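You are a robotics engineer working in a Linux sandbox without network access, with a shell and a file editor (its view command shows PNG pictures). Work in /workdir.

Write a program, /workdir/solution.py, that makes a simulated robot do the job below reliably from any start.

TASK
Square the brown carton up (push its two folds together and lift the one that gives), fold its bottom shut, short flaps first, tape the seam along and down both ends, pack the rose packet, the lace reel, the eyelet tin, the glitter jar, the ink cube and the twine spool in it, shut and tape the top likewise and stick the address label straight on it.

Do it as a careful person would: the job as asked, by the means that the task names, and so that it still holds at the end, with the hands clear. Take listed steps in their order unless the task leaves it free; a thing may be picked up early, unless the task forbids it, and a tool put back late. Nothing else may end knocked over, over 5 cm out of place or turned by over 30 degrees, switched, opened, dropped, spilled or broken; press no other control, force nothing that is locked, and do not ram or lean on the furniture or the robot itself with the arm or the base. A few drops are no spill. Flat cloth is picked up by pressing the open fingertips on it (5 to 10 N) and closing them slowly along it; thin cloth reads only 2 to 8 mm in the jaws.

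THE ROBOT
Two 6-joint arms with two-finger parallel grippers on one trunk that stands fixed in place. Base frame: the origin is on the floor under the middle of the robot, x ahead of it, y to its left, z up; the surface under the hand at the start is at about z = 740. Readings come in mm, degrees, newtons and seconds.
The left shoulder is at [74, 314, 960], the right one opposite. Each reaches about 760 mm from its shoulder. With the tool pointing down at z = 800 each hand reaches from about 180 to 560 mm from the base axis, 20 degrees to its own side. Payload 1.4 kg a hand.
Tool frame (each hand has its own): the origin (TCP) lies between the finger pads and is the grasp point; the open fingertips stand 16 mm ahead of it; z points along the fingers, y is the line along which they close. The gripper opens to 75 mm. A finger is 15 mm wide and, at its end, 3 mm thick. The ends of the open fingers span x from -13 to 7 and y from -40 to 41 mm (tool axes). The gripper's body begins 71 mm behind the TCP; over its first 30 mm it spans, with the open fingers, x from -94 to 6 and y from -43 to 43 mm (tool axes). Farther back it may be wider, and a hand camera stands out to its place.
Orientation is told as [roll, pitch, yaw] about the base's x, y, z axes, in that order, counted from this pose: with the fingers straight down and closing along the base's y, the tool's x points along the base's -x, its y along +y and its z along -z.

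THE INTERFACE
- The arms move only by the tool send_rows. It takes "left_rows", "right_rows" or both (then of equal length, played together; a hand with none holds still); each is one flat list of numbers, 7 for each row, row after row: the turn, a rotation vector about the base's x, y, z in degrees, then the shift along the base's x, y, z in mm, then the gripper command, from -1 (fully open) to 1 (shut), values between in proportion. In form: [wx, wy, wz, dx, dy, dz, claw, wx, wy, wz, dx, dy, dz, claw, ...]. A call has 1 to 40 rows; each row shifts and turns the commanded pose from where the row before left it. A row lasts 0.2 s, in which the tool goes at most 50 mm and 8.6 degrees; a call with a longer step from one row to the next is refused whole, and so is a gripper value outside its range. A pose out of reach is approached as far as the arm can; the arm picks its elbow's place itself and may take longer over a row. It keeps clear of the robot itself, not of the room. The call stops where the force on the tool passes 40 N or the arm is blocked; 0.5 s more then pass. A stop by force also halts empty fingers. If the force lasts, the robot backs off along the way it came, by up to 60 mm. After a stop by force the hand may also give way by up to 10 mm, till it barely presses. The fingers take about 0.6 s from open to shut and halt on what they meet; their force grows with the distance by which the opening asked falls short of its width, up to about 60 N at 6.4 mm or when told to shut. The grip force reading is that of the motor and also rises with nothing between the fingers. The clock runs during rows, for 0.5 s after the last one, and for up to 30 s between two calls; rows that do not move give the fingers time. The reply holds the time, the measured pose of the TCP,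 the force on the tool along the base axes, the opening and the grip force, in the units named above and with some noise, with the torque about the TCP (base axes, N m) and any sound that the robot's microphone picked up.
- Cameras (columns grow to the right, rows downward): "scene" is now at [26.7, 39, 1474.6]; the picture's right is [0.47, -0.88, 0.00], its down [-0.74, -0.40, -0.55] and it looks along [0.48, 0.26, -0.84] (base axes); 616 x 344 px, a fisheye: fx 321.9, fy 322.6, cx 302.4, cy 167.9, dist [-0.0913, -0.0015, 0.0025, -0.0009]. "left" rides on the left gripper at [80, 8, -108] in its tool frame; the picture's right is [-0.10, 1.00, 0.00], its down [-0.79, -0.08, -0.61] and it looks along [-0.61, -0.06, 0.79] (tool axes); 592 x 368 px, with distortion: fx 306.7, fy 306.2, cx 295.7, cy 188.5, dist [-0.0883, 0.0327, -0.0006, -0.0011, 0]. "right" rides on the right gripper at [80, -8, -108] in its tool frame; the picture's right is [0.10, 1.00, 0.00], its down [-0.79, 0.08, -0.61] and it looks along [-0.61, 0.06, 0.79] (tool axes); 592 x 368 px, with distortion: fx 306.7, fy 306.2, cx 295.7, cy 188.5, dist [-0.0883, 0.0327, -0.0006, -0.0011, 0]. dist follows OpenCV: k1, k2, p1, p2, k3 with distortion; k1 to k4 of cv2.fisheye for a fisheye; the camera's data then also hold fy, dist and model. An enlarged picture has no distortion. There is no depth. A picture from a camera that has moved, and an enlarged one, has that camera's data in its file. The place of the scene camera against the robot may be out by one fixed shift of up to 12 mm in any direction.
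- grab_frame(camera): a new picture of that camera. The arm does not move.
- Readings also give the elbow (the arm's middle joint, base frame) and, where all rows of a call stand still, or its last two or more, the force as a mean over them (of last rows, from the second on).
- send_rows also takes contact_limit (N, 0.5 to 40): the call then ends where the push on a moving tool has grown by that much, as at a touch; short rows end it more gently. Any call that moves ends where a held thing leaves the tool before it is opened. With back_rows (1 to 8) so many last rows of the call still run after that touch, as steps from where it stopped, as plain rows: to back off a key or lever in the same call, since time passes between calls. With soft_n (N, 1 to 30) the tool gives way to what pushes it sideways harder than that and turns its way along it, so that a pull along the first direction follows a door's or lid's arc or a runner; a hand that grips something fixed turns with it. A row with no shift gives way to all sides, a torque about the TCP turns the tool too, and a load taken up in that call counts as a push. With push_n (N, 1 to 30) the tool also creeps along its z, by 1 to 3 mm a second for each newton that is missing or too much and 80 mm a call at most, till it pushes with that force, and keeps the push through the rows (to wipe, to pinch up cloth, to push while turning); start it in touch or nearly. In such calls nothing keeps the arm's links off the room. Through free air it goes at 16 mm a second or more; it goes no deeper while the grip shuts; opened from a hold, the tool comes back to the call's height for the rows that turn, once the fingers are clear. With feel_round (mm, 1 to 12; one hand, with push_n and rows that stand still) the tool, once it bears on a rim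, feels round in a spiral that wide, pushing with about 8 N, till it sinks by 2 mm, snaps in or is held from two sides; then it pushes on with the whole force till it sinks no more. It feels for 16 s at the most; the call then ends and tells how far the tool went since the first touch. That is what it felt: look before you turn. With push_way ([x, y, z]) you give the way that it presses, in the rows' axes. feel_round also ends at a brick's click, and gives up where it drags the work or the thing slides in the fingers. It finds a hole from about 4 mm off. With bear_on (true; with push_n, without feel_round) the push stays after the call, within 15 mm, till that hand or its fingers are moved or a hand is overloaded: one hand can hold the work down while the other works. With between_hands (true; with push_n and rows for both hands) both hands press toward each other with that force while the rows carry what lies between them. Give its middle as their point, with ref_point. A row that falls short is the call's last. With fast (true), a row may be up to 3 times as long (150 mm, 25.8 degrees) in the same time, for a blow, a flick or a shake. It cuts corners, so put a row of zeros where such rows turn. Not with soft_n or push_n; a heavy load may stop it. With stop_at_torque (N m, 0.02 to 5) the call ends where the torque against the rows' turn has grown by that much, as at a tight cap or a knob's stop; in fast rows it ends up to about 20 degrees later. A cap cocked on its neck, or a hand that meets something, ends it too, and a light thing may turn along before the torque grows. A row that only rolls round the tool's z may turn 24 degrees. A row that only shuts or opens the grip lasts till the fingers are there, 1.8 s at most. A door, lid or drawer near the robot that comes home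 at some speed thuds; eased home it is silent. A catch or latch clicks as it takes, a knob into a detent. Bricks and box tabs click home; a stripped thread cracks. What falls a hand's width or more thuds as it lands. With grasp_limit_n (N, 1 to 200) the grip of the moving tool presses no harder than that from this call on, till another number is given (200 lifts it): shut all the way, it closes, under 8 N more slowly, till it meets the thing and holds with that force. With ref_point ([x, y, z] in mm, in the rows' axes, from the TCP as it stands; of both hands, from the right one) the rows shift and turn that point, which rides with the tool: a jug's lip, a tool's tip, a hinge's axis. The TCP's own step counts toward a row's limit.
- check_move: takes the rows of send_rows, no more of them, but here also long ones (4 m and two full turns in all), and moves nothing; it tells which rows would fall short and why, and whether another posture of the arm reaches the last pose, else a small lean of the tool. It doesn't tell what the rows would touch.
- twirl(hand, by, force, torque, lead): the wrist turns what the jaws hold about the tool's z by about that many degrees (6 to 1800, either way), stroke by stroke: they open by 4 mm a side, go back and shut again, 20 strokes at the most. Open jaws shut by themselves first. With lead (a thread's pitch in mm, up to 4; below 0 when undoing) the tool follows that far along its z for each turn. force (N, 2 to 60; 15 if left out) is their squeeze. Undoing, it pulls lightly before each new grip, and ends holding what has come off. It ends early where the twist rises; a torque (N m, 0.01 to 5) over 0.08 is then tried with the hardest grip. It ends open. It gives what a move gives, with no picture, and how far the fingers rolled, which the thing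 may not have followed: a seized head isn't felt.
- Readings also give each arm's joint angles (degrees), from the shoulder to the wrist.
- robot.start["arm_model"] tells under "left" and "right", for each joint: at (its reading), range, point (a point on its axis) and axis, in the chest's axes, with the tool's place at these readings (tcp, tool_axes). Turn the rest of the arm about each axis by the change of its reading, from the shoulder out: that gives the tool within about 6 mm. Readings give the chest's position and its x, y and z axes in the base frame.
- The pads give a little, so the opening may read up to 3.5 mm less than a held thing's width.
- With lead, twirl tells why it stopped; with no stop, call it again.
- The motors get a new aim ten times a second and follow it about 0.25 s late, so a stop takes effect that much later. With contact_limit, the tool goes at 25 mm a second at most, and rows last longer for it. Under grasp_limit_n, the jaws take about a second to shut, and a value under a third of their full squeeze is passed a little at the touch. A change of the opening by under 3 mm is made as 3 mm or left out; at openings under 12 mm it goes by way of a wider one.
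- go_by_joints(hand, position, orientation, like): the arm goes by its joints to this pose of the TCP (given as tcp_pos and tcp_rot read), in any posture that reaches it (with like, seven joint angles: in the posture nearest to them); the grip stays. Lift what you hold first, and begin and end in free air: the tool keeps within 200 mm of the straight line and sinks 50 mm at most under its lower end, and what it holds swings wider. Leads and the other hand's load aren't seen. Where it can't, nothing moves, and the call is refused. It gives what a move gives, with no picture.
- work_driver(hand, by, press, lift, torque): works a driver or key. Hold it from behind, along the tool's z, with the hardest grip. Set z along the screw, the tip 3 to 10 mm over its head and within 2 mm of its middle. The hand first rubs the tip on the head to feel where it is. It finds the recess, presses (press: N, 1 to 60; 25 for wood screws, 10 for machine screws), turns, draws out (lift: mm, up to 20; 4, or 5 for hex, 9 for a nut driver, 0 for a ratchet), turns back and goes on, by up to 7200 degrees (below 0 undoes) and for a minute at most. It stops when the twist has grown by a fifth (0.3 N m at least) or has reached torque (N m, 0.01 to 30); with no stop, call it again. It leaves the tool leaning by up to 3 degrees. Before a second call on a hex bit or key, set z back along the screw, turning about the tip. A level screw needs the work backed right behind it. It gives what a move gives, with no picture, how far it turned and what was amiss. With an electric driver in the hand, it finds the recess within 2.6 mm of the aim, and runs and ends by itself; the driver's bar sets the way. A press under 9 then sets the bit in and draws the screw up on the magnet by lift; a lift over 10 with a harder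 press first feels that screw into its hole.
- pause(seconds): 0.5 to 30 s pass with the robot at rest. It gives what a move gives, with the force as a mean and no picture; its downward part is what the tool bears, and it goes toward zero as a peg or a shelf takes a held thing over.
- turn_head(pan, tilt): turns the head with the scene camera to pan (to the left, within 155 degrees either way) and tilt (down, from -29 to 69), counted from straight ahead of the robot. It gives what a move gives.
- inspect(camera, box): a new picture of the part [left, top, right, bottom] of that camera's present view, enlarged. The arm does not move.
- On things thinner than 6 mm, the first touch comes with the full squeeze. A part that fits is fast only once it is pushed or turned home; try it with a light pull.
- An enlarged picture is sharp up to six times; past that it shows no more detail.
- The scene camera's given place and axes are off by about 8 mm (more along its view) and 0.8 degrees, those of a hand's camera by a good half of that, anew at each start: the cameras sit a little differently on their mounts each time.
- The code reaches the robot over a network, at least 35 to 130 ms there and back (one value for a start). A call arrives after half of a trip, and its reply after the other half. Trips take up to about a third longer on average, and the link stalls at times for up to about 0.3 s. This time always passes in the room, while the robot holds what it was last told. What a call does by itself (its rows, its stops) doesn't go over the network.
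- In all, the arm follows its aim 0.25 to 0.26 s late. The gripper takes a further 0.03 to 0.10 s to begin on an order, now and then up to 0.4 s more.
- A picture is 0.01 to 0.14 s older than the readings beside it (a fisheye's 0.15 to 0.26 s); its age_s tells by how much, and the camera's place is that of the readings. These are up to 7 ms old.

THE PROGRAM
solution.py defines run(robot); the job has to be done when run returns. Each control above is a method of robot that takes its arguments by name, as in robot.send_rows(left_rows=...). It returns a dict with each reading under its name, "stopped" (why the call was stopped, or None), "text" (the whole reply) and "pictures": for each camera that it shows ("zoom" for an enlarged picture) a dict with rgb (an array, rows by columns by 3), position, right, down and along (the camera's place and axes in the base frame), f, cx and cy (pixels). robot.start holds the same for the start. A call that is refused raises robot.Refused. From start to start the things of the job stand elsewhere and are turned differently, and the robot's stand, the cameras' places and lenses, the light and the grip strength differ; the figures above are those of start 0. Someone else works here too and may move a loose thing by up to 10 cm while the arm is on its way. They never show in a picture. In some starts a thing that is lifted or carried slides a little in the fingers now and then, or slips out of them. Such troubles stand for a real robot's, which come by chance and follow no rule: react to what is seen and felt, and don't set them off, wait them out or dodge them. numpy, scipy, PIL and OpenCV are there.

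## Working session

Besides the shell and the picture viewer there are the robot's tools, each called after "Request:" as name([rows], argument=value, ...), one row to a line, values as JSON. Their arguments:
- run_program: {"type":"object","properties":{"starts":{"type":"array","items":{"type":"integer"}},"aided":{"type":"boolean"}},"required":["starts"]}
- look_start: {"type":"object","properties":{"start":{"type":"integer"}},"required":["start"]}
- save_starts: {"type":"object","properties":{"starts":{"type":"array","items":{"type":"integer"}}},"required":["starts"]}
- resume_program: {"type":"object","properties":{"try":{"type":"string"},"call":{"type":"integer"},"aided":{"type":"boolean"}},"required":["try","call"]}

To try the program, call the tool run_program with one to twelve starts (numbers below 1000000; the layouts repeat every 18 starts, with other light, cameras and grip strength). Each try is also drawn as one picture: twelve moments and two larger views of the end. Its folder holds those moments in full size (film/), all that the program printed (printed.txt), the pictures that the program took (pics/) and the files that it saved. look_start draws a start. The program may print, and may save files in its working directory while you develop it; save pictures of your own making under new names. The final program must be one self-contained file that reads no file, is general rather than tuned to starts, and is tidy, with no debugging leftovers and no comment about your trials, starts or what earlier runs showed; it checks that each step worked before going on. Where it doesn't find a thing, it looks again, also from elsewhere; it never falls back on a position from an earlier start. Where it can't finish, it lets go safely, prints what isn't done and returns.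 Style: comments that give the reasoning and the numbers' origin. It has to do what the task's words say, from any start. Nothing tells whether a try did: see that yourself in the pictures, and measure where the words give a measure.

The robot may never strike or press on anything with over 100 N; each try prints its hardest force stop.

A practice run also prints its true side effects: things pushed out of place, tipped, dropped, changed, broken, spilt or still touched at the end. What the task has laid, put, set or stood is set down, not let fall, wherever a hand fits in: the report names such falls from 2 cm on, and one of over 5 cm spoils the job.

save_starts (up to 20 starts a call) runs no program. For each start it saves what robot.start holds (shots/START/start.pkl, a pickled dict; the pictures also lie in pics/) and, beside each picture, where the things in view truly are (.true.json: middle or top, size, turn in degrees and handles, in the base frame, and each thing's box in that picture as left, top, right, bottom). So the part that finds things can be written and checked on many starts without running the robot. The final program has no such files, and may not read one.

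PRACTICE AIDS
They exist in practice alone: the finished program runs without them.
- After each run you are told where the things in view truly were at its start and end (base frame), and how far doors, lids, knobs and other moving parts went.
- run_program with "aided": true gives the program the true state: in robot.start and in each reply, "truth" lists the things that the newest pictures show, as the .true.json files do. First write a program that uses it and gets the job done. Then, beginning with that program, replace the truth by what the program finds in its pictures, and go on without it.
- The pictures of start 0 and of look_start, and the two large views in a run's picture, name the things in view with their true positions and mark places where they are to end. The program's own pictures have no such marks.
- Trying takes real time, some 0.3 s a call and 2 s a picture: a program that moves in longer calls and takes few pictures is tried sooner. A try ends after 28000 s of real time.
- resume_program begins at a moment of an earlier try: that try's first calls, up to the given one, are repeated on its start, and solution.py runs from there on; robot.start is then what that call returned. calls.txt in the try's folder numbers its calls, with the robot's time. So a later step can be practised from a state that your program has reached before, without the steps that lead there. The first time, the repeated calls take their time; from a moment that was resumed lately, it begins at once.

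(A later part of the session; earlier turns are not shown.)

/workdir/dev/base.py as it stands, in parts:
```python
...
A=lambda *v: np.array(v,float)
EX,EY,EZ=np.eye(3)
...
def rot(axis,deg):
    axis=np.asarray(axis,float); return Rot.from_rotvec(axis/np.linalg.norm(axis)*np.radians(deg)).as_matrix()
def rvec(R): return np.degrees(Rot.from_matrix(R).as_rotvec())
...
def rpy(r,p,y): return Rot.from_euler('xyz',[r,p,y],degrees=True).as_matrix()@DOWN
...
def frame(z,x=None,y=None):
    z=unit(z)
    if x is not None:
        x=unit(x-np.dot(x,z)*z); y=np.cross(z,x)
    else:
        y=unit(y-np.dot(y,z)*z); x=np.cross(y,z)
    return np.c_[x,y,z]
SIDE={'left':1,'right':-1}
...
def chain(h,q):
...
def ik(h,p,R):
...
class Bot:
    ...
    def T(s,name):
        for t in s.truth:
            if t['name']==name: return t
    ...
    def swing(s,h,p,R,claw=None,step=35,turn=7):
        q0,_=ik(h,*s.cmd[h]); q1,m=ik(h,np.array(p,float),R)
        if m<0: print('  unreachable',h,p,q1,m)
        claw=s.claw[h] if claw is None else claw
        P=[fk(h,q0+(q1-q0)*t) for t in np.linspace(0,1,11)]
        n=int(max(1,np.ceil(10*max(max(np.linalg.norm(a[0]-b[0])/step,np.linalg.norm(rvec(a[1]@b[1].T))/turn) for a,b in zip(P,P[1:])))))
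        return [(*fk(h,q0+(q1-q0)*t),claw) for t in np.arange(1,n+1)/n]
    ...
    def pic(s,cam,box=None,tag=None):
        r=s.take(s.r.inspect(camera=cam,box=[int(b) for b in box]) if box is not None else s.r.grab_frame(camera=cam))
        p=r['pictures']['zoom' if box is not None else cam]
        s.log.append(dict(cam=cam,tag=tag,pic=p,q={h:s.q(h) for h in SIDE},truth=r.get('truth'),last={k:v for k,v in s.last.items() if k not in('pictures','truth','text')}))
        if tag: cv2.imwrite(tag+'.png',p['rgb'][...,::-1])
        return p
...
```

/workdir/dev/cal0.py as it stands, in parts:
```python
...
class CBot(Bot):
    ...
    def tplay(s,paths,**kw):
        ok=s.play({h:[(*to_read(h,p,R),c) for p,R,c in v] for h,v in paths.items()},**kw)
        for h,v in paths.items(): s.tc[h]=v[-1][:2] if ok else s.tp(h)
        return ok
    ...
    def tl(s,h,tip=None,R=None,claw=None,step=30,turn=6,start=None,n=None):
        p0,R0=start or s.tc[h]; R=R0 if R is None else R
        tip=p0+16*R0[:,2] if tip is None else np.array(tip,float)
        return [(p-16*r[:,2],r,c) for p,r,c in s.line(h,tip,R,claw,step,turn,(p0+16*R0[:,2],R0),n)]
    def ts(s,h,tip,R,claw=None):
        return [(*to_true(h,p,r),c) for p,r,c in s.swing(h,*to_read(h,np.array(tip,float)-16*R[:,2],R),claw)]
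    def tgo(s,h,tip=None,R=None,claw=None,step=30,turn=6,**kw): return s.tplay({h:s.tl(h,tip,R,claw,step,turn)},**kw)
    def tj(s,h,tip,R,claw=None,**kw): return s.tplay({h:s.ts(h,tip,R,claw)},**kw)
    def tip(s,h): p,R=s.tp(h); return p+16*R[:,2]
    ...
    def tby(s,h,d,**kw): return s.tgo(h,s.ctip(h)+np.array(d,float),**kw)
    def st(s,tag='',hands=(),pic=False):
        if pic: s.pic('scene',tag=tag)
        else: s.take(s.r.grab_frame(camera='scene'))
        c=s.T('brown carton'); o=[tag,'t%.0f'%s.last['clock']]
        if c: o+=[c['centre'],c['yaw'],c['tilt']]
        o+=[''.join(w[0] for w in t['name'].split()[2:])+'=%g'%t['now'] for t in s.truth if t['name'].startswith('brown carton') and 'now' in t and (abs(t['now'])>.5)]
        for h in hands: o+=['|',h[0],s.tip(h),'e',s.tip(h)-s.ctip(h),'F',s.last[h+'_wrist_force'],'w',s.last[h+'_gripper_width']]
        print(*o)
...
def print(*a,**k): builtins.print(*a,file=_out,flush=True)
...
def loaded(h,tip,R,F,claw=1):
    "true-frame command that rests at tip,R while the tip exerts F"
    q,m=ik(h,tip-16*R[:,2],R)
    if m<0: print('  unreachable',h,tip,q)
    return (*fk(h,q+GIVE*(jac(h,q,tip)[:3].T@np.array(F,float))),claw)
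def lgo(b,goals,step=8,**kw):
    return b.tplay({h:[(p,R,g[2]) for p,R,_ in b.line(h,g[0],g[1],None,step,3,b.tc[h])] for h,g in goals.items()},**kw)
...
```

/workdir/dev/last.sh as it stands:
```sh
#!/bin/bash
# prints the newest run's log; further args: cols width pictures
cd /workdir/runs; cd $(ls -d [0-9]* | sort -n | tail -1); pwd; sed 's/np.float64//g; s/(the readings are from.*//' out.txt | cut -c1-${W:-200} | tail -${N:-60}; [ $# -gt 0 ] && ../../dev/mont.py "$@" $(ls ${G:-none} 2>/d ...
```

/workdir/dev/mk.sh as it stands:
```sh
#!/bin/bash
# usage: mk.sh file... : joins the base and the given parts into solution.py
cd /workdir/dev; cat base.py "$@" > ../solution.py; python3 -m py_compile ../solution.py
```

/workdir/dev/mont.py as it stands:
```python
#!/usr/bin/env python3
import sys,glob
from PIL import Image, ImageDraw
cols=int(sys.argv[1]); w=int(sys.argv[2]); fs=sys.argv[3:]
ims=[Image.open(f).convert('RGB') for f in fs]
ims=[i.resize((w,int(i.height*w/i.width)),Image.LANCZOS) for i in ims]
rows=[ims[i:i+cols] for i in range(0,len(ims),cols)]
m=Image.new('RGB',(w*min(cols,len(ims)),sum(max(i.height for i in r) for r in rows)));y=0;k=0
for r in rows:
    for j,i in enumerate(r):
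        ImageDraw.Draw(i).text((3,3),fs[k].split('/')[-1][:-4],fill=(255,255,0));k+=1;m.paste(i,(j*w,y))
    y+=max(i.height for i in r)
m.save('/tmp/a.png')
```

```bash
cd /workdir; W=260 G='c5.png c7.png d.png' dev/last.sh 2 616
```

```text
/workdir/runs/013_start0
a t16 [405.0, 35.0, 742.0] -90.0 0 lw=2 | l [403.  215.5 824.1] e [3.  0.5 1.1] F [2.7, -0.3, -1.2] w 0.0
b t22 [405.0, 35.0, 742.0] -90.0 0 lw=2 bw=178 | l [407.4 176.5 744.1] e [ 2.4 -0.5  3.1] F [-1.3, 0.5, 2.0] w 0.0 | r [ 408.2 -274.5  742.6] e [ 3.2  2.5 -1.4] F [-3.6, -0.1, 0.3] w 0.0
c0 t23 [405.0, 38.0, 742.0] -90.0 0 lw=2 bw=178 | l [408.7 164.1 743.8] e [3.7 0.1 2.8] F [-2.4, 1.4, 1.1] w 0.0 | r [ 407.1 -261.4  741.6] e [ 2.1  1.6 -2.4] F [-1.7, -0.6, -0.4] w 0.0
     [-0.4  4.3 89.9] [  0.   -3.  -89.8]
c1 t24 [405.0, 39.0, 742.0] -90.0 0 lw=2 bw=178 | l [407.3 161.7 743. ] e [ 1.3  9.5 -2.2] F [0.6, 3.2, -0.2] w 0.0 | r [ 407.3 -258.8  742.2] e [ 2.4 -8.1 -4.3] F [1.5, -3.6, -2.3] w 0.0
     [ 0.   4.8 90.1] [  0.   -2.5 -90. ]
c2 t26 [405.0, 39.0, 742.0] -90.0 0 lw=2 bw=178 | l [405.9 160.  743.4] e [-1.1 23.9 -8.7] F [0.4, 9.0, 1.3] w 0.0 | r [ 407.1 -256.5  742.7] e [  2.5 -22.5  -8.3] F [-1.3, -10.3, -0.7] w 0.0
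     [ 0.2  5.2 89.9] [  0.   -1.7 -90.1]
c3 t27 [404.0, 39.0, 748.0] -90.0 3 lw=2 bw=178 | l [405.9 160.  743.3] e [-1.3 24.4 -9.2] F [-1.4, 7.4, 0.7] w 0.0 | r [ 406.5 -256.5  763.5] e [  2.  -22.9  -8.3] F [1.0, -6.8, -0.4] w 0.0
     [ 0.4  5.6 90.1] [  0.1  -1.6 -90.2]
c4 t29 [404.0, 39.0, 749.0] -90.0 3 lw=2 bw=178 | l [404.5 158.  744.3] e [ -3.6  40.3 -17.8] F [0.8, 12.6, -2.3] w 0.0 | r [ 407.6 -254.6  765.5] e [  3.7 -39.5 -12.9] F [-2.1, -12.9, 0.5] w 0.0
     [ 0.8  6.3 90.3] [  0.3  -0.7 -90.1]
c5 t30 [401.0, 82.0, 742.0] -89.0 0 lw=2 bw=178 | l [407.5 111.4 767. ] e [-0.9  6.6 -3.3] F [0.0, 1.4, -0.4] w 0.0 | r [ 406.7 -207.4  779.7] e [ 3.4 -5.7 -4.7] F [1.2, 0.1, 0.5] w 0.0
     [ 0.1 19.6 88.6] [  0.1  12.9 -89.1]
c6 t31 [401.0, 82.0, 742.0] -89.0 0 lw=2 bw=178 | l [410.6 105.7 784.1] e [ 2.4  0.7 -0.1] F [-0.2, 0.2, -1.2] w 0.0 | r [ 405.5 -201.7  790.2] e [ 2.1  0.1 -4.3] F [-0.2, 0.0, -1.7] w 0.0
     [-0.6 21.7 88.3] [ -0.1  14.4 -89.1]
c7 t32 [401.0, 82.0, 742.0] -89.0 0 lw=2 bw=178 | l [410.5  99.7 790.5] e [2.2 0.9 1.9] F [-0.8, 0.9, -0.7] w 0.0 | r [ 405.1 -195.   794.9] e [ 2.   0.3 -3. ] F [1.1, 0.2, -1.5] w 0.0
     [-0.6 23.9 87.8] [ -0.1  16.7 -89. ]
c8 t33 [401.0, 82.0, 742.0] -89.0 0 lw=2 bw=178 | l [410.3  99.9 805.7] e [2.3 1.  2.2] F [1.8, 0.1, -2.1] w 0.0 | r [ 404.5 -193.6  810.3] e [ 1.4  1.7 -2.5] F [2.8, -0.6, -1.5] w 0.0
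     [-0.7 23.9 87.7] [ -0.   17.1 -88.9]
```

```bash
cd /workdir; cat > dev/e9.py <<'EOF'
def run(robot):
    b=CBot(robot)
    t=np.radians(40); R=frame(A(np.sin(t),0,-np.cos(t)),x=EY); o=39*R[:,1]-3*R[:,0]*-1
    y=0
    print(ik('left',A(262,y,760)+o,R))
    b.tplay({'right':b.ts('right',A(405,-200,830),rpy(0,0,0),1),'left':b.ts('left',A(262,y,830)+o,R,-1)})
    b.tplay({'right':b.tl('right',A(405,-200,745),step=10),'left':b.tl('left',A(258,y,745)+o,step=15)}); b.st('a',SIDE)
    print(b.tip('left')-o)
    b.tgo('left',A(273,y,745)+o,step=4); b.st('b',['left']); print(b.tip('left')-o); b.pic('left',tag='b')
    b.tgo('left',A(285,y,750)+o,step=4); b.st('c',['left']); print(b.tip('left')-o); b.pic('left',tag='c')
    b.tby('right',[0,0,60]); b.st('c2')
    for th in (10,20,35,50):
        a=np.radians(th); b.tgo('left',A(358-70*np.cos(a),y,748+70*np.sin(a))+o,step=5); b.st(f'd{th}',['left'],True)
    b.tby('left',[-40,0,-10],step=10); b.st('e',['left'],True)
    robot.pause(seconds=5); b.st('e2')
    b.tgo('left',A(285,y+10,760)+o,step=10); b.tgo('left',A(290,y+10,735)+o,step=5); b.st('f',['left'],True)
    c=b.T('brown carton')['centre']; yB=c[1]-120; RR=rpy(25,0,0)
    b.tgo('right',A(365,yB-190,830),RR); b.tgo('right',A(365,yB-190,744),step=12); b.tgo('right',A(365,yB-165,744),step=4); b.st('g',SIDE)
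    for th in (4,8,12,18):
        a=np.radians(th); b.tgo('right',A(365,yB-163*np.cos(a),740+170*np.sin(a)),step=5); b.st(f'h{th}',SIDE,True)
    b.tby('right',[0,-30,0]); b.st('i',SIDE,True)
    robot.pause(seconds=5); b.st('i2')
EOF
dev/mk.sh cal0.py e9.py
```

```text
(no output)
```

Request:
resume_program(try="005_start0", call=2, aided=true)

```text
start 0: the program ran to its end; ended at 53 s after 42 calls; force stops 0; side effects: none; picture: runs/014_start0/film.png
truly, at the start (base frame, mm): brown carton middle [405.0, 35.0, 742.0], turned -90.0 degrees; rose packet middle [387.0, 220.0, 757.0], turned 75.0 degrees; brown carton inside top [360.0, 35.0, 828.0], turned -90.0 degrees; lace reel middle [267.0, 219.0, 753.0], turned 16.0 degrees; eyelet tin middle [332.0, 386.0, 753.0], turned 11.0 degrees; glitter jar middle [620.0, 325.0, 759.0], turned 45.0 degrees; ink cube middle [603.0, 218.0, 752.0], turned 109.0 degrees; twine spool middle [607.0, 117.0, 759.0], turned -140.0 degrees; address label middle [640.0, -180.0, 815.0], turned -90.0 degrees; brown carton back bottom flap middle [311.0, -135.0, 752.0], turned to 0.0 degrees (shut 90.0, open 0.0); brown carton front bottom flap middle [311.0, 35.0, 742.0], turned to 0.0 degrees (shut 90.0, open 0.0); brown carton left bottom flap middle [315.0, 70.0, 749.0], turned to 0.0 degrees (shut 90.0, open 0.0); brown carton back wall middle [405.0, -135.0, 752.0], turned to 178.0 degrees (shut 90.0, open 0.0); brown carton left wall middle [405.0, 70.0, 749.0], turned to 2.0 degrees (shut 90.0, open 0.0); brown carton back top flap middle [499.0, -135.0, 752.0], turned to 0.0 degrees (shut 90.0, open 0.0); second stapler arm middle [417.0, 485.0, 781.0], turned to -0.0 degrees (shut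 0.0, open 9.0)
truly, at the end (base frame, mm): brown carton middle [438.0, 39.0, 742.0], turned -94.0 degrees; brown carton inside top [394.0, 43.0, 828.0], turned -94.0 degrees; lace reel middle [267.0, 219.0, 753.0], turned 16.0 degrees; glitter jar middle [620.0, 325.0, 759.0], turned 45.0 degrees; ink cube middle [603.0, 218.0, 752.0], turned 109.0 degrees; twine spool middle [607.0, 117.0, 759.0], turned -140.0 degrees; address label middle [640.0, -180.0, 815.0], turned -90.0 degrees; brown carton front bottom flap middle [344.0, 47.0, 742.0], turned to 0.1 degrees (shut 90.0, open 0.0); brown carton left bottom flap middle [351.0, 81.0, 749.0], turned to -0.7 degrees (shut 90.0, open 0.0); brown carton right bottom flap middle [333.0, -158.0, 745.0], turned to -0.0 degrees (shut 90.0, open 0.0); brown carton right wall middle [422.0, -165.0, 745.0], turned to 2.0 degrees (shut 90.0, open 0.0); brown carton back bottom flap middle [332.0, -123.0, 751.0], turned to 0.4 degrees (shut 90.0, open 0.0); brown carton left wall middle [441.0, 74.0, 749.0], turned to 2.0 degrees (shut 90.0, open 0.0); red tape gun middle [419.0, -416.0, 769.0], turned 10.0 degrees; brown carton back wall middle [425.0, -130.0, 752.0], turned to 178.0 degrees (shut 90.0, open 0.0); brown carton back top flap middle [519.0, -137.0, 752.0], turned to 0.0 degrees (shut 90.0, open 0.0)
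truly, parts that move: brown carton back bottom flap turns from 90 (shut) to 0 (open) degrees: 0 at the start, 0 to 0.4 on the way, 0.4 at the end; brown carton front bottom flap turns from 90 (shut) to 0 (open) degrees: 0 at the start, -0.1 to 0.1 on the way, 0.1 at the end; brown carton left bottom flap turns from 90 (shut) to 0 (open) degrees: 0 at the start, -1.4 to 0 on the way, -0.7 at the end; brown carton back wall turns from 90 (shut) to 0 (open) degrees: 178 at the start, 177.9 to 178 on the way, 178 at the end; brown carton left wall turns from 90 (shut) to 0 (open) degrees: 2 at the start, 2 to 2.1 on the way, 2 at the end; brown carton back top flap turns from 90 (shut) to 0 (open) degrees: 0 at the start, 0 to 0 on the way, 0 at the end; second stapler arm turns from 0 (shut) to 9 (open) degrees: -0 at the start, -0 to -0 on the way, -0 at the end; brown carton front top flap turns from 90 (shut) to 0 (open) degrees: 0 at the start, 0 to 0.4 on the way, 0.3 at the end
```

```bash
cd /workdir; W=260 G='b.png c.png d35.png f.png h18.png i.png' dev/last.sh 3 600
```

```text
/workdir/runs/014_start0
(array([ 69.9,  36.2, 116.2,  11.5, 127.1, -25.6]), (50.87697351860345))
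a t14 [405.0, 35.0, 746.0] -90.0 2 bw=178 lw=2 | l [289.9   2.3 772.7] e [ 2.1 -0.7  2.6] F [-0.2, 0.5, 0.7] w 75.0 | r [ 406.  -198.1  748. ] e [1.  1.9 3. ] F [2.9, 0.7, 10.1] w 0.0
[260.1  -0.7 747.6]
b t15 [405.0, 35.0, 746.0] -90.0 2 bw=178 lw=2 | l [303.    4.1 771.6] e [0.1 1.1 1.6] F [-5.2, 2.2, 4.6] w 75.0
[273.1   1.1 746.6]
c t17 [414.0, 34.0, 746.0] -92.0 2 bw=178 lw=2 | l [311.7   7.4 772.4] e [-3.2  4.4 -2.7] F [-3.0, 0.1, -1.1] w 75.0
[281.8   4.4 747.3]
c2 t18 [414.0, 34.0, 742.0] -92.0 0 bw=178 lw=2
d10 t20 [420.0, 32.0, 749.0] -92.0 2 lbf=-1.3 bw=178 lw=2 | l [320.3   3.9 784.3] e [ 1.3  0.9 -0.9] F [-0.7, -0.5, -2.5] w 75.0
d20 t21 [423.0, 31.0, 754.0] -92.0 4 lbf=-1.3 bw=177.9 lw=2.1 | l [323.2   3.2 794.4] e [ 1.2  0.2 -2.6] F [-1.4, 0.4, -1.8] w 75.0
d35 t22 [431.0, 30.0, 762.0] -93.0 7 lbf=-1.4 bw=177.9 lw=2.1 | l [332.6   3.7 812.1] e [ 2.1  0.7 -1.1] F [-2.0, 1.9, 0.1] w 75.0
d50 t24 [435.0, 30.0, 742.0] -94.0 0 bw=178 lbf=-0.7 lw=2 | l [345.    2.9 826.5] e [ 2.1 -0.1 -0.2] F [-0.6, -1.1, -1.6] w 75.0
e t26 [435.0, 30.0, 742.0] -94.0 0 bw=178 lbf=-0.7 lw=2 | l [305.3   1.6 817. ] e [ 2.4 -1.4  0.3] F [1.6, -2.9, -0.8] w 75.0
e2 t26 [435.0, 30.0, 742.0] -94.0 0 bw=178 lbf=-0.7 lw=2
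f t35 [435.0, 30.0, 742.0] -94.0 0 lbf=-0.7 bw=178 lw=2 | l [321.5  12.9 765.7] e [ 1.7 -0.1  5.6] F [-3.3, -1.1, 9.6] w 74.8
g t41 [437.0, 35.0, 742.0] -94.0 0 lbf=-0.7 bw=178 lw=2 | l [321.6  12.9 765.8] e [ 1.7 -0.1  5.8] F [-4.6, 0.3, 10.5] w 74.8 | r [ 366.1 -254.4  741.5] e [ 1.1  0.6 -2.5] F [1.9, -0.7, -0.5] w 0.0
h4 t42 [438.0, 39.0, 742.0] -94.0 0 lbf=-0.7 bw=178 lw=2 | l [321.6  12.9 765.8] e [ 1.7 -0.1  5.8] F [-5.8, -0.2, 11.5] w 74.8 | r [ 366.8 -250.8  747.6] e [ 1.8  1.8 -4.3] F [0.3, -0.1, -1.4] w 0.0
h8 t44 [438.0, 39.0, 742.0] -94.0 0 lbf=-0.7 bw=178 lw=2 | l [321.6  12.9 765.8] e [ 1.7 -0.1  5.8] F [-4.8, 0.2, 10.6] w 74.8 | r [ 366.4 -250.   760.4] e [ 1.4  1.4 -3.2] F [0.1, 0.2, -1.8] w 0.0
h12 t45 [438.0, 39.0, 742.0] -94.0 0 lbf=-0.7 bw=178 lw=2 | l [321.6  12.9 765.8] e [ 1.7 -0.1  5.8] F [-5.1, -0.5, 10.7] w 74.8 | r [ 366.4 -246.2  772.7] e [ 1.4  3.3 -2.6] F [0.0, 0.3, -2.0] w 0.0
h18 t46 [438.0, 39.0, 742.0] -94.0 0 lbf=-0.7 bw=178 lw=2 | l [321.6  12.9 765.8] e [ 1.7 -0.1  5.8] F [-4.2, -0.8, 10.3] w 74.8 | r [ 366.8 -241.8  789.1] e [ 1.8  3.3 -3.4] F [1.4, -1.4, -1.3] w 0.0
i t48 [438.0, 39.0, 742.0] -94.0 0 lbf=-0.7 lw=2 bw=178 | l [321.6  12.9 765.8] e [ 1.7 -0.1  5.8] F [-4.8, 0.5, 9.9] w 74.8 | r [ 366.1 -271.   790.2] e [ 1.1  4.  -2.3] F [-2.6, 0.1, 0.8] w 0.0
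i2 t48 [438.0, 39.0, 742.0] -94.0 0 lbf=-0.7 lw=2 bw=178
```

View /tmp/a.png

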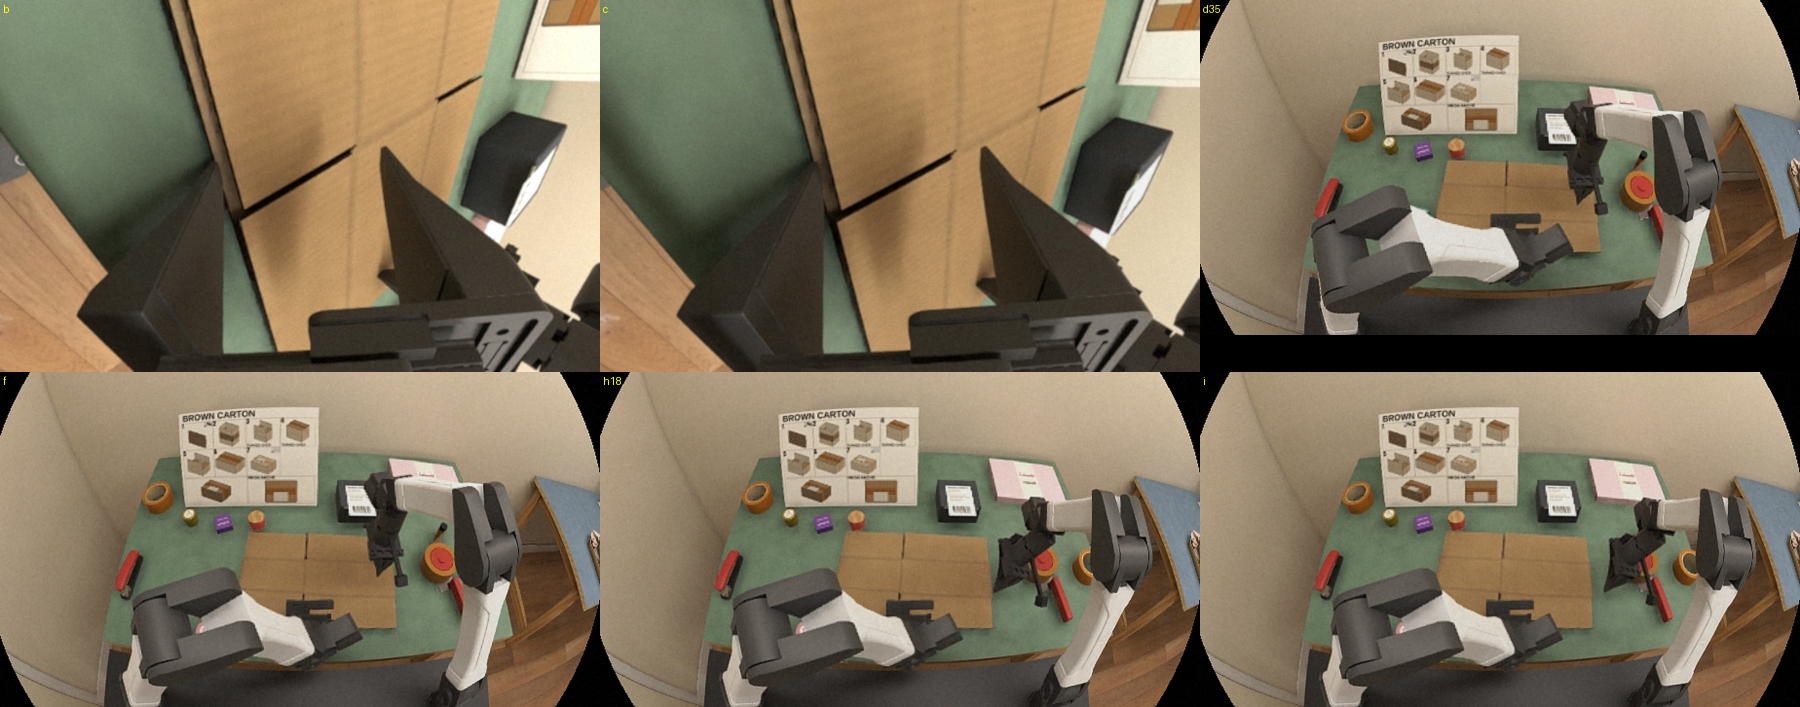

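```bash
cd /workdir; cat >> dev/cal0.py <<'EOF'
def exact(b,h,tip,R=None,tol=1.,**kw):
    tip=np.array(tip,float); b.tgo(h,tip,R,**kw)
    for _ in range(3):
        e=b.tip(h)-tip
        if np.abs(e).max()<tol: break
        b.tby(h,-e*.9)
def cframe(b):
    c=b.T('brown carton'); a=np.radians(c['yaw']); U=A(np.cos(a),np.sin(a),0); V=np.cross(EZ,U); O=A(*c['centre'][:2],0)
    return lambda u,v,z: O+u*U+v*V+z*EZ
EOF
cat > dev/e9.py <<'EOF'
def run(robot):
    b=CBot(robot)
    t=np.radians(40); R=frame(A(np.sin(t),0,-np.cos(t)),x=EY); o=39*R[:,1]+3*R[:,0]
    y=0
    b.tj('left',A(262,y,830)+o,R,-1)
    exact(b,'left',A(258,y,746)+o,step=15); b.st('a',['left'])
    b.tby('left',[20,0,0],step=3); b.st('b',['left']); print(b.tip('left')-o); b.pic('left',tag='b')
    b.tby('left',[0,0,-16],step=3); b.st('c',['left']); print(b.tip('left')-o); b.pic('left',tag='c')
    P=cframe(b); RR=rpy(25,0,0)
    b.tj('right',P(310,-40,830),RR,1); exact(b,'right',P(305,-40,743),step=12); b.tgo('right',P(286,-40,743),step=4); b.st('g',SIDE)
    for th in (4,8,12,18,25):
        a=np.radians(th); b.tgo('right',P(120+160*np.cos(a),-40,740+166*np.sin(a)),step=4); b.st(f'h{th}',SIDE,True)
    b.tby('right',[0,-30,0]); b.st('i',SIDE,True)
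EOF
dev/mk.sh cal0.py e9.py
```

```text
(no output)
```

Request:
resume_program(try="005_start0", call=2, aided=true)

```text
start 0: the program ran to its end; ended at 36 s after 28 calls; force stops 0; side effects: order box front bottom is still touched; picture: runs/015_start0/film.png
truly, at the start (base frame, mm): brown carton middle [405.0, 35.0, 742.0], turned -90.0 degrees; rose packet middle [387.0, 220.0, 757.0], turned 75.0 degrees; brown carton inside top [360.0, 35.0, 828.0], turned -90.0 degrees; lace reel middle [267.0, 219.0, 753.0], turned 16.0 degrees; eyelet tin middle [332.0, 386.0, 753.0], turned 11.0 degrees; glitter jar middle [620.0, 325.0, 759.0], turned 45.0 degrees; ink cube middle [603.0, 218.0, 752.0], turned 109.0 degrees; twine spool middle [607.0, 117.0, 759.0], turned -140.0 degrees; address label middle [640.0, -180.0, 815.0], turned -90.0 degrees; brown carton back bottom flap middle [311.0, -135.0, 752.0], turned to 0.0 degrees (shut 90.0, open 0.0); brown carton front bottom flap middle [311.0, 35.0, 742.0], turned to 0.0 degrees (shut 90.0, open 0.0); brown carton left bottom flap middle [315.0, 70.0, 749.0], turned to 0.0 degrees (shut 90.0, open 0.0); brown carton back wall middle [405.0, -135.0, 752.0], turned to 178.0 degrees (shut 90.0, open 0.0); brown carton left wall middle [405.0, 70.0, 749.0], turned to 2.0 degrees (shut 90.0, open 0.0); brown carton back top flap middle [499.0, -135.0, 752.0], turned to 0.0 degrees (shut 90.0, open 0.0); second stapler arm middle [417.0, 485.0, 781.0], turned to -0.0 degrees (shut 0.0, open 9.0)
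truly, at the end (base frame, mm): brown carton middle [418.0, 44.0, 742.0], turned -88.0 degrees; rose packet middle [387.0, 220.0, 757.0], turned 75.0 degrees; brown carton inside top [374.0, 43.0, 829.0], turned -88.0 degrees; lace reel middle [267.0, 219.0, 753.0], turned 16.0 degrees; eyelet tin middle [332.0, 386.0, 753.0], turned 11.0 degrees; glitter jar middle [620.0, 325.0, 759.0], turned 45.0 degrees; ink cube middle [603.0, 218.0, 752.0], turned 109.0 degrees; twine spool middle [607.0, 117.0, 759.0], turned -140.0 degrees; address label middle [640.0, -180.0, 815.0], turned -90.0 degrees; brown carton front bottom flap middle [324.0, 41.0, 742.0], turned to -0.0 degrees (shut 90.0, open 0.0); brown carton left bottom flap middle [327.0, 77.0, 748.0], turned to 0.2 degrees (shut 90.0, open 0.0); brown carton right bottom flap middle [334.0, -163.0, 745.0], turned to -0.0 degrees (shut 90.0, open 0.0); brown carton left wall middle [417.0, 79.0, 749.0], turned to 2.0 degrees (shut 90.0, open 0.0); brown carton right wall middle [424.0, -161.0, 745.0], turned to 2.0 degrees (shut 90.0, open 0.0); brown carton back bottom flap middle [329.0, -128.0, 751.0], turned to 0.1 degrees (shut 90.0, open 0.0); brown carton back wall middle [423.0, -126.0, 752.0], turned to 178.0 degrees (shut 90.0, open 0.0)
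truly, parts that move: brown carton back bottom flap turns from 90 (shut) to 0 (open) degrees: 0 at the start, 0 to 0.1 on the way, 0.1 at the end; brown carton front bottom flap turns from 90 (shut) to 0 (open) degrees: 0 at the start, -0.3 to 0 on the way, -0 at the end; brown carton left bottom flap turns from 90 (shut) to 0 (open) degrees: 0 at the start, 0 to 1.2 on the way, 0.2 at the end; brown carton back wall turns from 90 (shut) to 0 (open) degrees: 178 at the start, 162.6 to 178 on the way, 178 at the end; brown carton left wall turns from 90 (shut) to 0 (open) degrees: 2 at the start, 2 to 17.5 on the way, 2 at the end; brown carton back top flap turns from 90 (shut) to 0 (open) degrees: 0 at the start, 0 to 0.2 on the way, 0.2 at the end; second stapler arm turns from 0 (shut) to 9 (open) degrees: -0 at the start, -0 to -0 on the way, -0 at the end; brown carton left top flap turns from 90 (shut) to 0 (open) degrees: 0 at the start, 0 to 0 on the way, 0 at the end
```

```bash
cd /workdir; W=260 G='b.png c.png h12.png h25.png' dev/last.sh 2 600
```

```text
/workdir/runs/015_start0
a t14 [405.0, 35.0, 742.0] -90.0 0 lw=2 bw=178 | l [288.1   3.6 770.7] e [ 2.1 -1.2  0. ] F [1.2, -2.5, -1.7] w 75.0
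b t16 [406.0, 35.0, 742.0] -90.0 0 lw=2 bw=178 | l [307.5   5.5 772. ] e [1.4 0.7 1.3] F [-0.7, 2.7, 1.8] w 75.0
[277.6   2.5 746.9]
c t18 [413.0, 34.0, 742.0] -91.0 0 lw=2 bw=178 | l [312.5   5.3 768.6] e [ 6.4  0.6 13.9] F [-7.5, 0.2, 18.1] w 74.5
[282.6   2.3 743.5]
g t27 [413.0, 34.0, 742.0] -91.0 0 bw=178 lw=2 | l [313.3   5.6 768.7] e [ 7.2  0.8 14. ] F [-6.9, -0.5, 16.5] w 74.5 | r [ 370.8 -257.   739.7] e [ 2.8 -5.7 -3.3] F [3.1, -7.2, 5.9] w 0.0
h4 t29 [415.0, 37.0, 742.0] -90.0 0 bw=177.4 lw=2.6 | l [314.3   6.7 769. ] e [ 8.3  1.9 14.2] F [-5.7, 0.1, 15.0] w 74.5 | r [ 373.1 -254.7  742.4] e [ 4.9 -9.8 -9.2] F [2.6, -5.4, -1.4] w 0.0
h8 t30 [415.0, 38.0, 742.0] -90.0 0 bw=173.4 lw=6.6 | l [314.7   7.1 769. ] e [ 8.6  2.3 14.3] F [-3.7, -0.9, 14.4] w 74.5 | r [ 374.2 -253.5  754.3] e [ 6.1 -9.7 -8.8] F [3.1, -2.1, -1.6] w 0.0
h12 t31 [415.0, 38.0, 742.0] -90.0 0 lw=10.4 bw=169.6 | l [314.8   7.2 769.1] e [ 8.7  2.4 14.4] F [-4.9, 0.2, 13.7] w 74.5 | r [ 374.2 -251.5  765.5] e [ 6.  -9.8 -9. ] F [0.1, -3.9, -1.5] w 0.0
h18 t33 [416.0, 39.0, 742.0] -90.0 0 lw=16.1 bw=163.9 | l [314.9   7.5 769.1] e [ 8.8  2.7 14.4] F [-4.6, 0.7, 14.9] w 74.5 | r [ 374.8 -247.3  782.4] e [ 6.5 -9.9 -8.9] F [0.8, -5.4, -3.2] w 0.0
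h25 t35 [419.0, 43.0, 750.0] -89.0 3 lbf=1.2 lw=17.5 bw=162.6 | l [317.8   9.5 771.6] e [11.7  4.7 16.9] F [-4.5, 1.3, 13.0] w 74.8 | r [ 381.7 -241.9  798.3] e [ 13.3 -11.7 -11.9] F [4.2, -5.2, -5.5] w 0.0
i t36 [418.0, 44.0, 742.0] -88.0 0 lw=2 bw=178 | l [317.3   8.9 769.6] e [11.2  4.1 14.9] F [-1.2, 0.6, 10.1] w 74.5 | r [ 371.1 -260.4  805.1] e [ 2.7 -0.2 -5.1] F [-2.0, 1.0, 0.3] w 0.0
```

View /tmp/a.png

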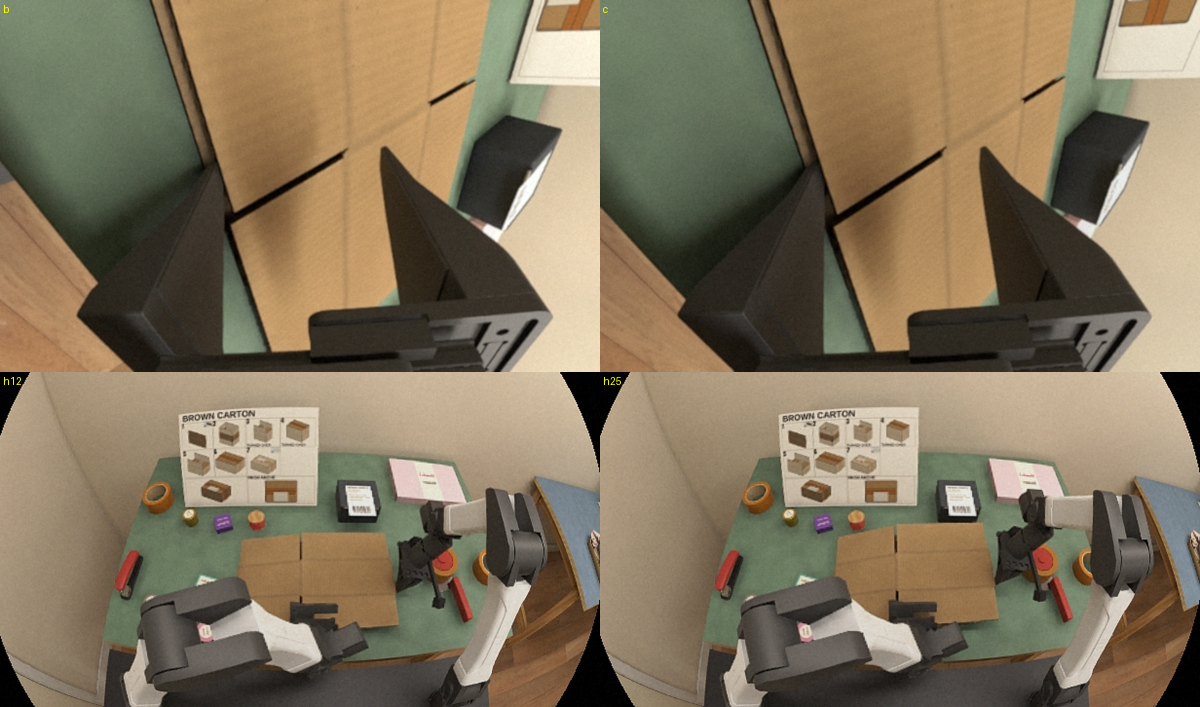

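```bash
cd /workdir; cat > dev/e9.py <<'EOF'
def run(robot):
    b=CBot(robot)
    t=np.radians(35); R=frame(A(np.sin(t),0,-np.cos(t)),x=EY)
    y=5
    b.tj('left',A(262,y,830),R,1)
    exact(b,'left',A(258,y,748),step=15); b.st('a',['left'])
    b.tby('left',[18,0,0],step=3); b.st('b',['left']); b.pic('left',tag='b')
    lgo(b,{'left':loaded('left',b.tip('left')*[1,1,0]+[1,0,745],R,A(0,0,-18))},step=3); b.st('c',['left']); b.pic('left',tag='c')
    P=cframe(b); RR=rpy(25,0,0)
    b.tj('right',P(310,-40,830),RR,1); exact(b,'right',P(305,-40,743),step=12); b.tgo('right',P(288,-40,743),step=4); b.st('g',SIDE)
    for th in (5,10,20,30,40,50,60):
        a=np.radians(th); P=cframe(b); b.tgo('right',P(120+170*np.cos(a)-4,-40,738+170*np.sin(a)),step=5); b.st(f'h{th}',SIDE,True)
    for th in (50,40,30,20,10):
        a=np.radians(th); P=cframe(b); b.tgo('right',P(120+170*np.cos(a)+5,-40,738+170*np.sin(a)),step=5); b.st(f'i{th}',[],True)
EOF
dev/mk.sh cal0.py e9.py
```

```text
(no output)
```

Request:
resume_program(try="005_start0", call=2, aided=true)

```text
start 0: the program ran to its end; ended at 54 s after 42 calls; force stops 0; side effects: none; picture: runs/016_start0/film.png
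truly, at the start (base frame, mm): brown carton middle [405.0, 35.0, 742.0], turned -90.0 degrees; rose packet middle [387.0, 220.0, 757.0], turned 75.0 degrees; brown carton inside top [360.0, 35.0, 828.0], turned -90.0 degrees; lace reel middle [267.0, 219.0, 753.0], turned 16.0 degrees; eyelet tin middle [332.0, 386.0, 753.0], turned 11.0 degrees; glitter jar middle [620.0, 325.0, 759.0], turned 45.0 degrees; ink cube middle [603.0, 218.0, 752.0], turned 109.0 degrees; twine spool middle [607.0, 117.0, 759.0], turned -140.0 degrees; address label middle [640.0, -180.0, 815.0], turned -90.0 degrees; brown carton back bottom flap middle [311.0, -135.0, 752.0], turned to 0.0 degrees (shut 90.0, open 0.0); brown carton front bottom flap middle [311.0, 35.0, 742.0], turned to 0.0 degrees (shut 90.0, open 0.0); brown carton left bottom flap middle [315.0, 70.0, 749.0], turned to 0.0 degrees (shut 90.0, open 0.0); brown carton back wall middle [405.0, -135.0, 752.0], turned to 178.0 degrees (shut 90.0, open 0.0); brown carton left wall middle [405.0, 70.0, 749.0], turned to 2.0 degrees (shut 90.0, open 0.0); brown carton back top flap middle [499.0, -135.0, 752.0], turned to 0.0 degrees (shut 90.0, open 0.0); second stapler arm middle [417.0, 485.0, 781.0], turned to -0.0 degrees (shut 0.0, open 9.0)
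truly, at the end (base frame, mm): brown carton middle [409.0, 49.0, 742.0], turned -91.0 degrees; rose packet middle [387.0, 220.0, 757.0], turned 75.0 degrees; brown carton inside top [364.0, 50.0, 828.0], turned -91.0 degrees; glitter jar middle [620.0, 325.0, 759.0], turned 45.0 degrees; ink cube middle [603.0, 218.0, 752.0], turned 109.0 degrees; twine spool middle [607.0, 117.0, 759.0], turned -140.0 degrees; address label middle [640.0, -180.0, 815.0], turned -90.0 degrees; brown carton right wall middle [406.0, -156.0, 745.0], turned to 2.0 degrees (shut 90.0, open 0.0); brown carton right bottom flap middle [317.0, -155.0, 745.0], turned to -0.0 degrees (shut 90.0, open 0.0); brown carton front bottom flap middle [315.0, 50.0, 742.0], turned to 0.0 degrees (shut 90.0, open 0.0); brown carton left bottom flap middle [319.0, 85.0, 749.0], turned to 0.0 degrees (shut 90.0, open 0.0); brown carton back wall middle [407.0, -121.0, 752.0], turned to 178.0 degrees (shut 90.0, open 0.0); brown carton back bottom flap middle [313.0, -120.0, 752.0], turned to 0.0 degrees (shut 90.0, open 0.0); red tape gun middle [419.0, -416.0, 769.0], turned 10.0 degrees; brown carton back top flap middle [501.0, -122.0, 752.0], turned to 0.0 degrees (shut 90.0, open 0.0); brown carton left wall middle [409.0, 84.0, 749.0], turned to 2.0 degrees (shut 90.0, open 0.0)
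truly, parts that move: brown carton back bottom flap turns from 90 (shut) to 0 (open) degrees: 0 at the start, 0 to 0 on the way, 0 at the end; brown carton front bottom flap turns from 90 (shut) to 0 (open) degrees: 0 at the start, 0 to 0 on the way, 0 at the end; brown carton left bottom flap turns from 90 (shut) to 0 (open) degrees: 0 at the start, 0 to 0 on the way, 0 at the end; brown carton back wall turns from 90 (shut) to 0 (open) degrees: 178 at the start, 178 to 178 on the way, 178 at the end; brown carton left wall turns from 90 (shut) to 0 (open) degrees: 2 at the start, 2 to 2 on the way, 2 at the end; brown carton back top flap turns from 90 (shut) to 0 (open) degrees: 0 at the start, 0 to 0 on the way, 0 at the end; second stapler arm turns from 0 (shut) to 9 (open) degrees: -0 at the start, -0 to -0 on the way, -0 at the end; brown carton left top flap turns from 90 (shut) to 0 (open) degrees: 0 at the start, 0 to 0 on the way, 0 at the end
```

```bash
cd /workdir; W=260 G='c.png h20.png h60.png i10.png' dev/last.sh 2 600
```

```text
/workdir/runs/016_start0
  ! left hand out of reach, approached as far as the arm can: row 5 (row 5: the arm would meet the robot's body; short by 7.0 mm and 0.0 degrees)
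  ! left hand out of reach, approached as far as the arm can: row 1 (row 1: the arm would meet the robot's body; short by 21.0 mm and 0.0 degrees)
  ! left hand out of reach, approached as far as the arm can: row 1 (row 1: the arm would meet the robot's body; short by 21.0 mm and 0.0 degrees)
  ! left hand out of reach, approached as far as the arm can: row 1 (row 1: the arm would meet the robot's body; short by 20.0 mm and 0.0 degrees)
a t15 [405.0, 35.0, 742.0] -90.0 0 lw=2 bw=178 | l [260.4   4.1 771.2] e [ 8.8 -3.3 86. ] F [0.3, 0.9, 0.9] w 0.0
b t17 [405.0, 35.0, 742.0] -90.0 0 lw=2 bw=178 | l [278.6   4.8 769.1] e [ 9.  -2.6 83.9] F [-1.2, 2.4, 1.8] w 0.0
c t21 [405.0, 35.0, 742.0] -90.0 0 lw=2 bw=178 | l [266.6   0.8 810. ] e [ 8.8 -1.8 83.8] F [0.2, -0.9, -0.1] w 0.0
g t30 [406.0, 39.0, 742.0] -90.0 0 bw=178 lw=2 | l [266.6   0.6 810.2] e [ 8.8 -1.9 84. ] F [0.2, -1.1, -0.6] w 0.0 | r [ 365.7 -254.   740.6] e [ 0.7 -1.  -2.4] F [-2.6, -0.4, 0.1] w 0.0
h5 t31 [408.0, 47.0, 742.0] -90.0 0 bw=178 lw=2 | l [266.6   0.6 810.2] e [ 8.8 -1.9 84. ] F [0.0, -0.7, -1.4] w 0.0 | r [ 368.  -246.5  749.1] e [ 2.  -0.2 -3.7] F [0.8, -0.3, -1.9] w 0.0
h10 t33 [409.0, 49.0, 742.0] -91.0 0 bw=178 lw=2 | l [266.6   0.6 810.3] e [ 8.8 -1.9 84.1] F [1.2, -1.2, -0.6] w 0.0 | r [ 369.9 -237.   763.5] e [ 1.9 -0.6 -4.1] F [-0.1, 0.2, -0.7] w 0.0
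h20 t35 [409.0, 49.0, 742.0] -91.0 0 bw=178 lw=2 | l [266.6   0.5 810.3] e [ 8.8 -2.  84.1] F [-0.4, -1.5, -0.4] w 0.0 | r [ 366.  -224.9  792.3] e [ 1.8  1.1 -3.9] F [0.8, -0.5, -1.5] w 0.0
h30 t37 [409.0, 49.0, 742.0] -91.0 0 bw=178 lw=2 | l [266.6   0.5 810.3] e [ 8.8 -2.  84.1] F [0.1, -0.3, -1.2] w 0.0 | r [ 366.5 -211.7  820. ] e [ 2.1  1.8 -3. ] F [0.6, -0.5, -1.2] w 0.0
h40 t39 [409.0, 49.0, 742.0] -91.0 0 bw=178 lw=2 | l [266.6   0.6 810.4] e [ 8.8 -2.  84.2] F [0.0, -0.6, -0.1] w 0.0 | r [ 366.6 -196.6  844.9] e [ 1.9 -0.1 -2.3] F [0.4, -0.3, -1.6] w 0.0
h50 t41 [409.0, 49.0, 742.0] -91.0 0 bw=178 lw=2 | l [266.7   0.6 810.4] e [ 8.9 -2.  84.2] F [-0.3, -0.8, -0.3] w 0.0 | r [ 367.3 -175.5  864.4] e [ 2.3  0.  -3.9] F [-0.2, -0.1, -1.2] w 0.0
h60 t43 [409.0, 49.0, 742.0] -91.0 0 bw=178 lw=2 | l [266.7   0.6 810.4] e [ 8.9 -2.  84.2] F [0.7, 0.0, -0.1] w 0.0 | r [ 369.2 -149.7  882.6] e [ 3.7  1.6 -2.6] F [-2.2, -0.6, -1.1] w 0.0
i50 t46 [409.0, 49.0, 742.0] -91.0 0 bw=178 lw=2
i40 t48 [409.0, 49.0, 742.0] -91.0 0 bw=178 lw=2
i30 t50 [409.0, 49.0, 742.0] -91.0 0 bw=178 lw=2
i20 t52 [409.0, 49.0, 742.0] -91.0 0 bw=178 lw=2
i10 t54 [409.0, 49.0, 742.0] -91.0 0 bw=178 lw=2
```

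View /tmp/a.png

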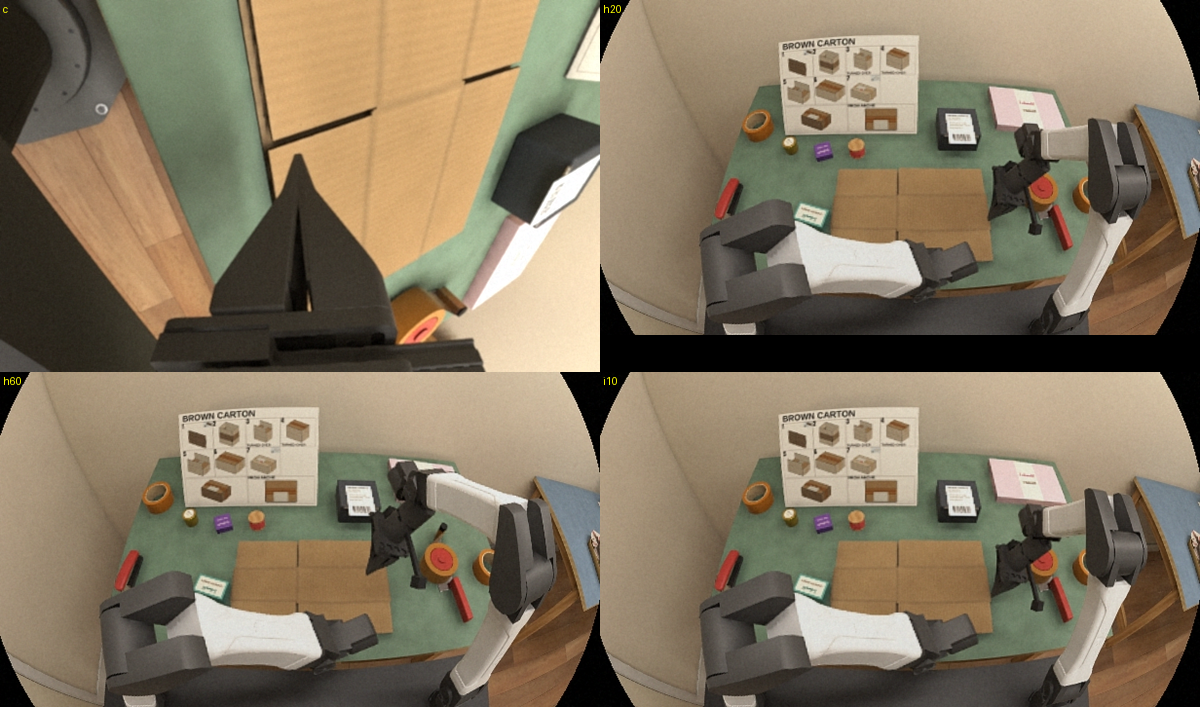

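```bash
cd /workdir; ls runs/016_start0/film; cat > dev/e10.py <<'EOF'
def run(robot):
    b=CBot(robot); rng=np.random.default_rng(0); D=[]; t0=time.time()
    h='left'; p0,R0=b.cmd[h]
    # each probe: via a high pose with the same tool direction, then down and in toward the body
    while len(D)<260:
        p=A(rng.uniform(100,400),rng.uniform(-150,260),rng.uniform(750,1100))
        t=np.radians(rng.uniform(0,95)); a=np.radians(rng.uniform(-130,40)); z=A(np.sin(t)*np.cos(a),np.sin(t)*np.sin(a),-np.cos(t))
        R=frame(z,x=-EX*np.cos(t)-EZ*np.sin(t)); R=R@rot(EZ,rng.uniform(-120,120))
        q,m=ik(h,p,R)
        if m<3: continue
        P=chain(h,q)[2]
        if min(np.hypot(*P[3][:2]),np.hypot(*P[5][:2]),np.hypot(*(p-80*z)[:2]))>260: continue
        b.cmd[h]=(p0,R0); path=b.swing(h,p,R,1,step=80,turn=20)[-40:]; rows=[]; a0,b0=p0,R0
        for pp,RR,c in path: rows+=[*rvec(RR@b0.T),*(pp-a0),1]; a0,b0=pp,RR
        try: r=robot.check_move(left_rows=[float(x) for x in rows])
        except robot.Refused as e: print('ref',e); continue
        D.append(([ik(h,pp,RR)[0] for pp,RR,c in path],r['text']))
        if len(D)<8: print(list(r.keys()),len(path),r['text'][:600])
    pickle.dump(D,open('D.pkl','wb'))
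EOF
dev/mk.sh cal0.py e10.py
```

```text
00_0s.png
01_11s.png
02_17s.png
03_21s.png
04_30s.png
05_33s.png
06_37s.png
07_41s.png
08_46s.png
09_48s.png
10_52s.png
11_54s.png
```

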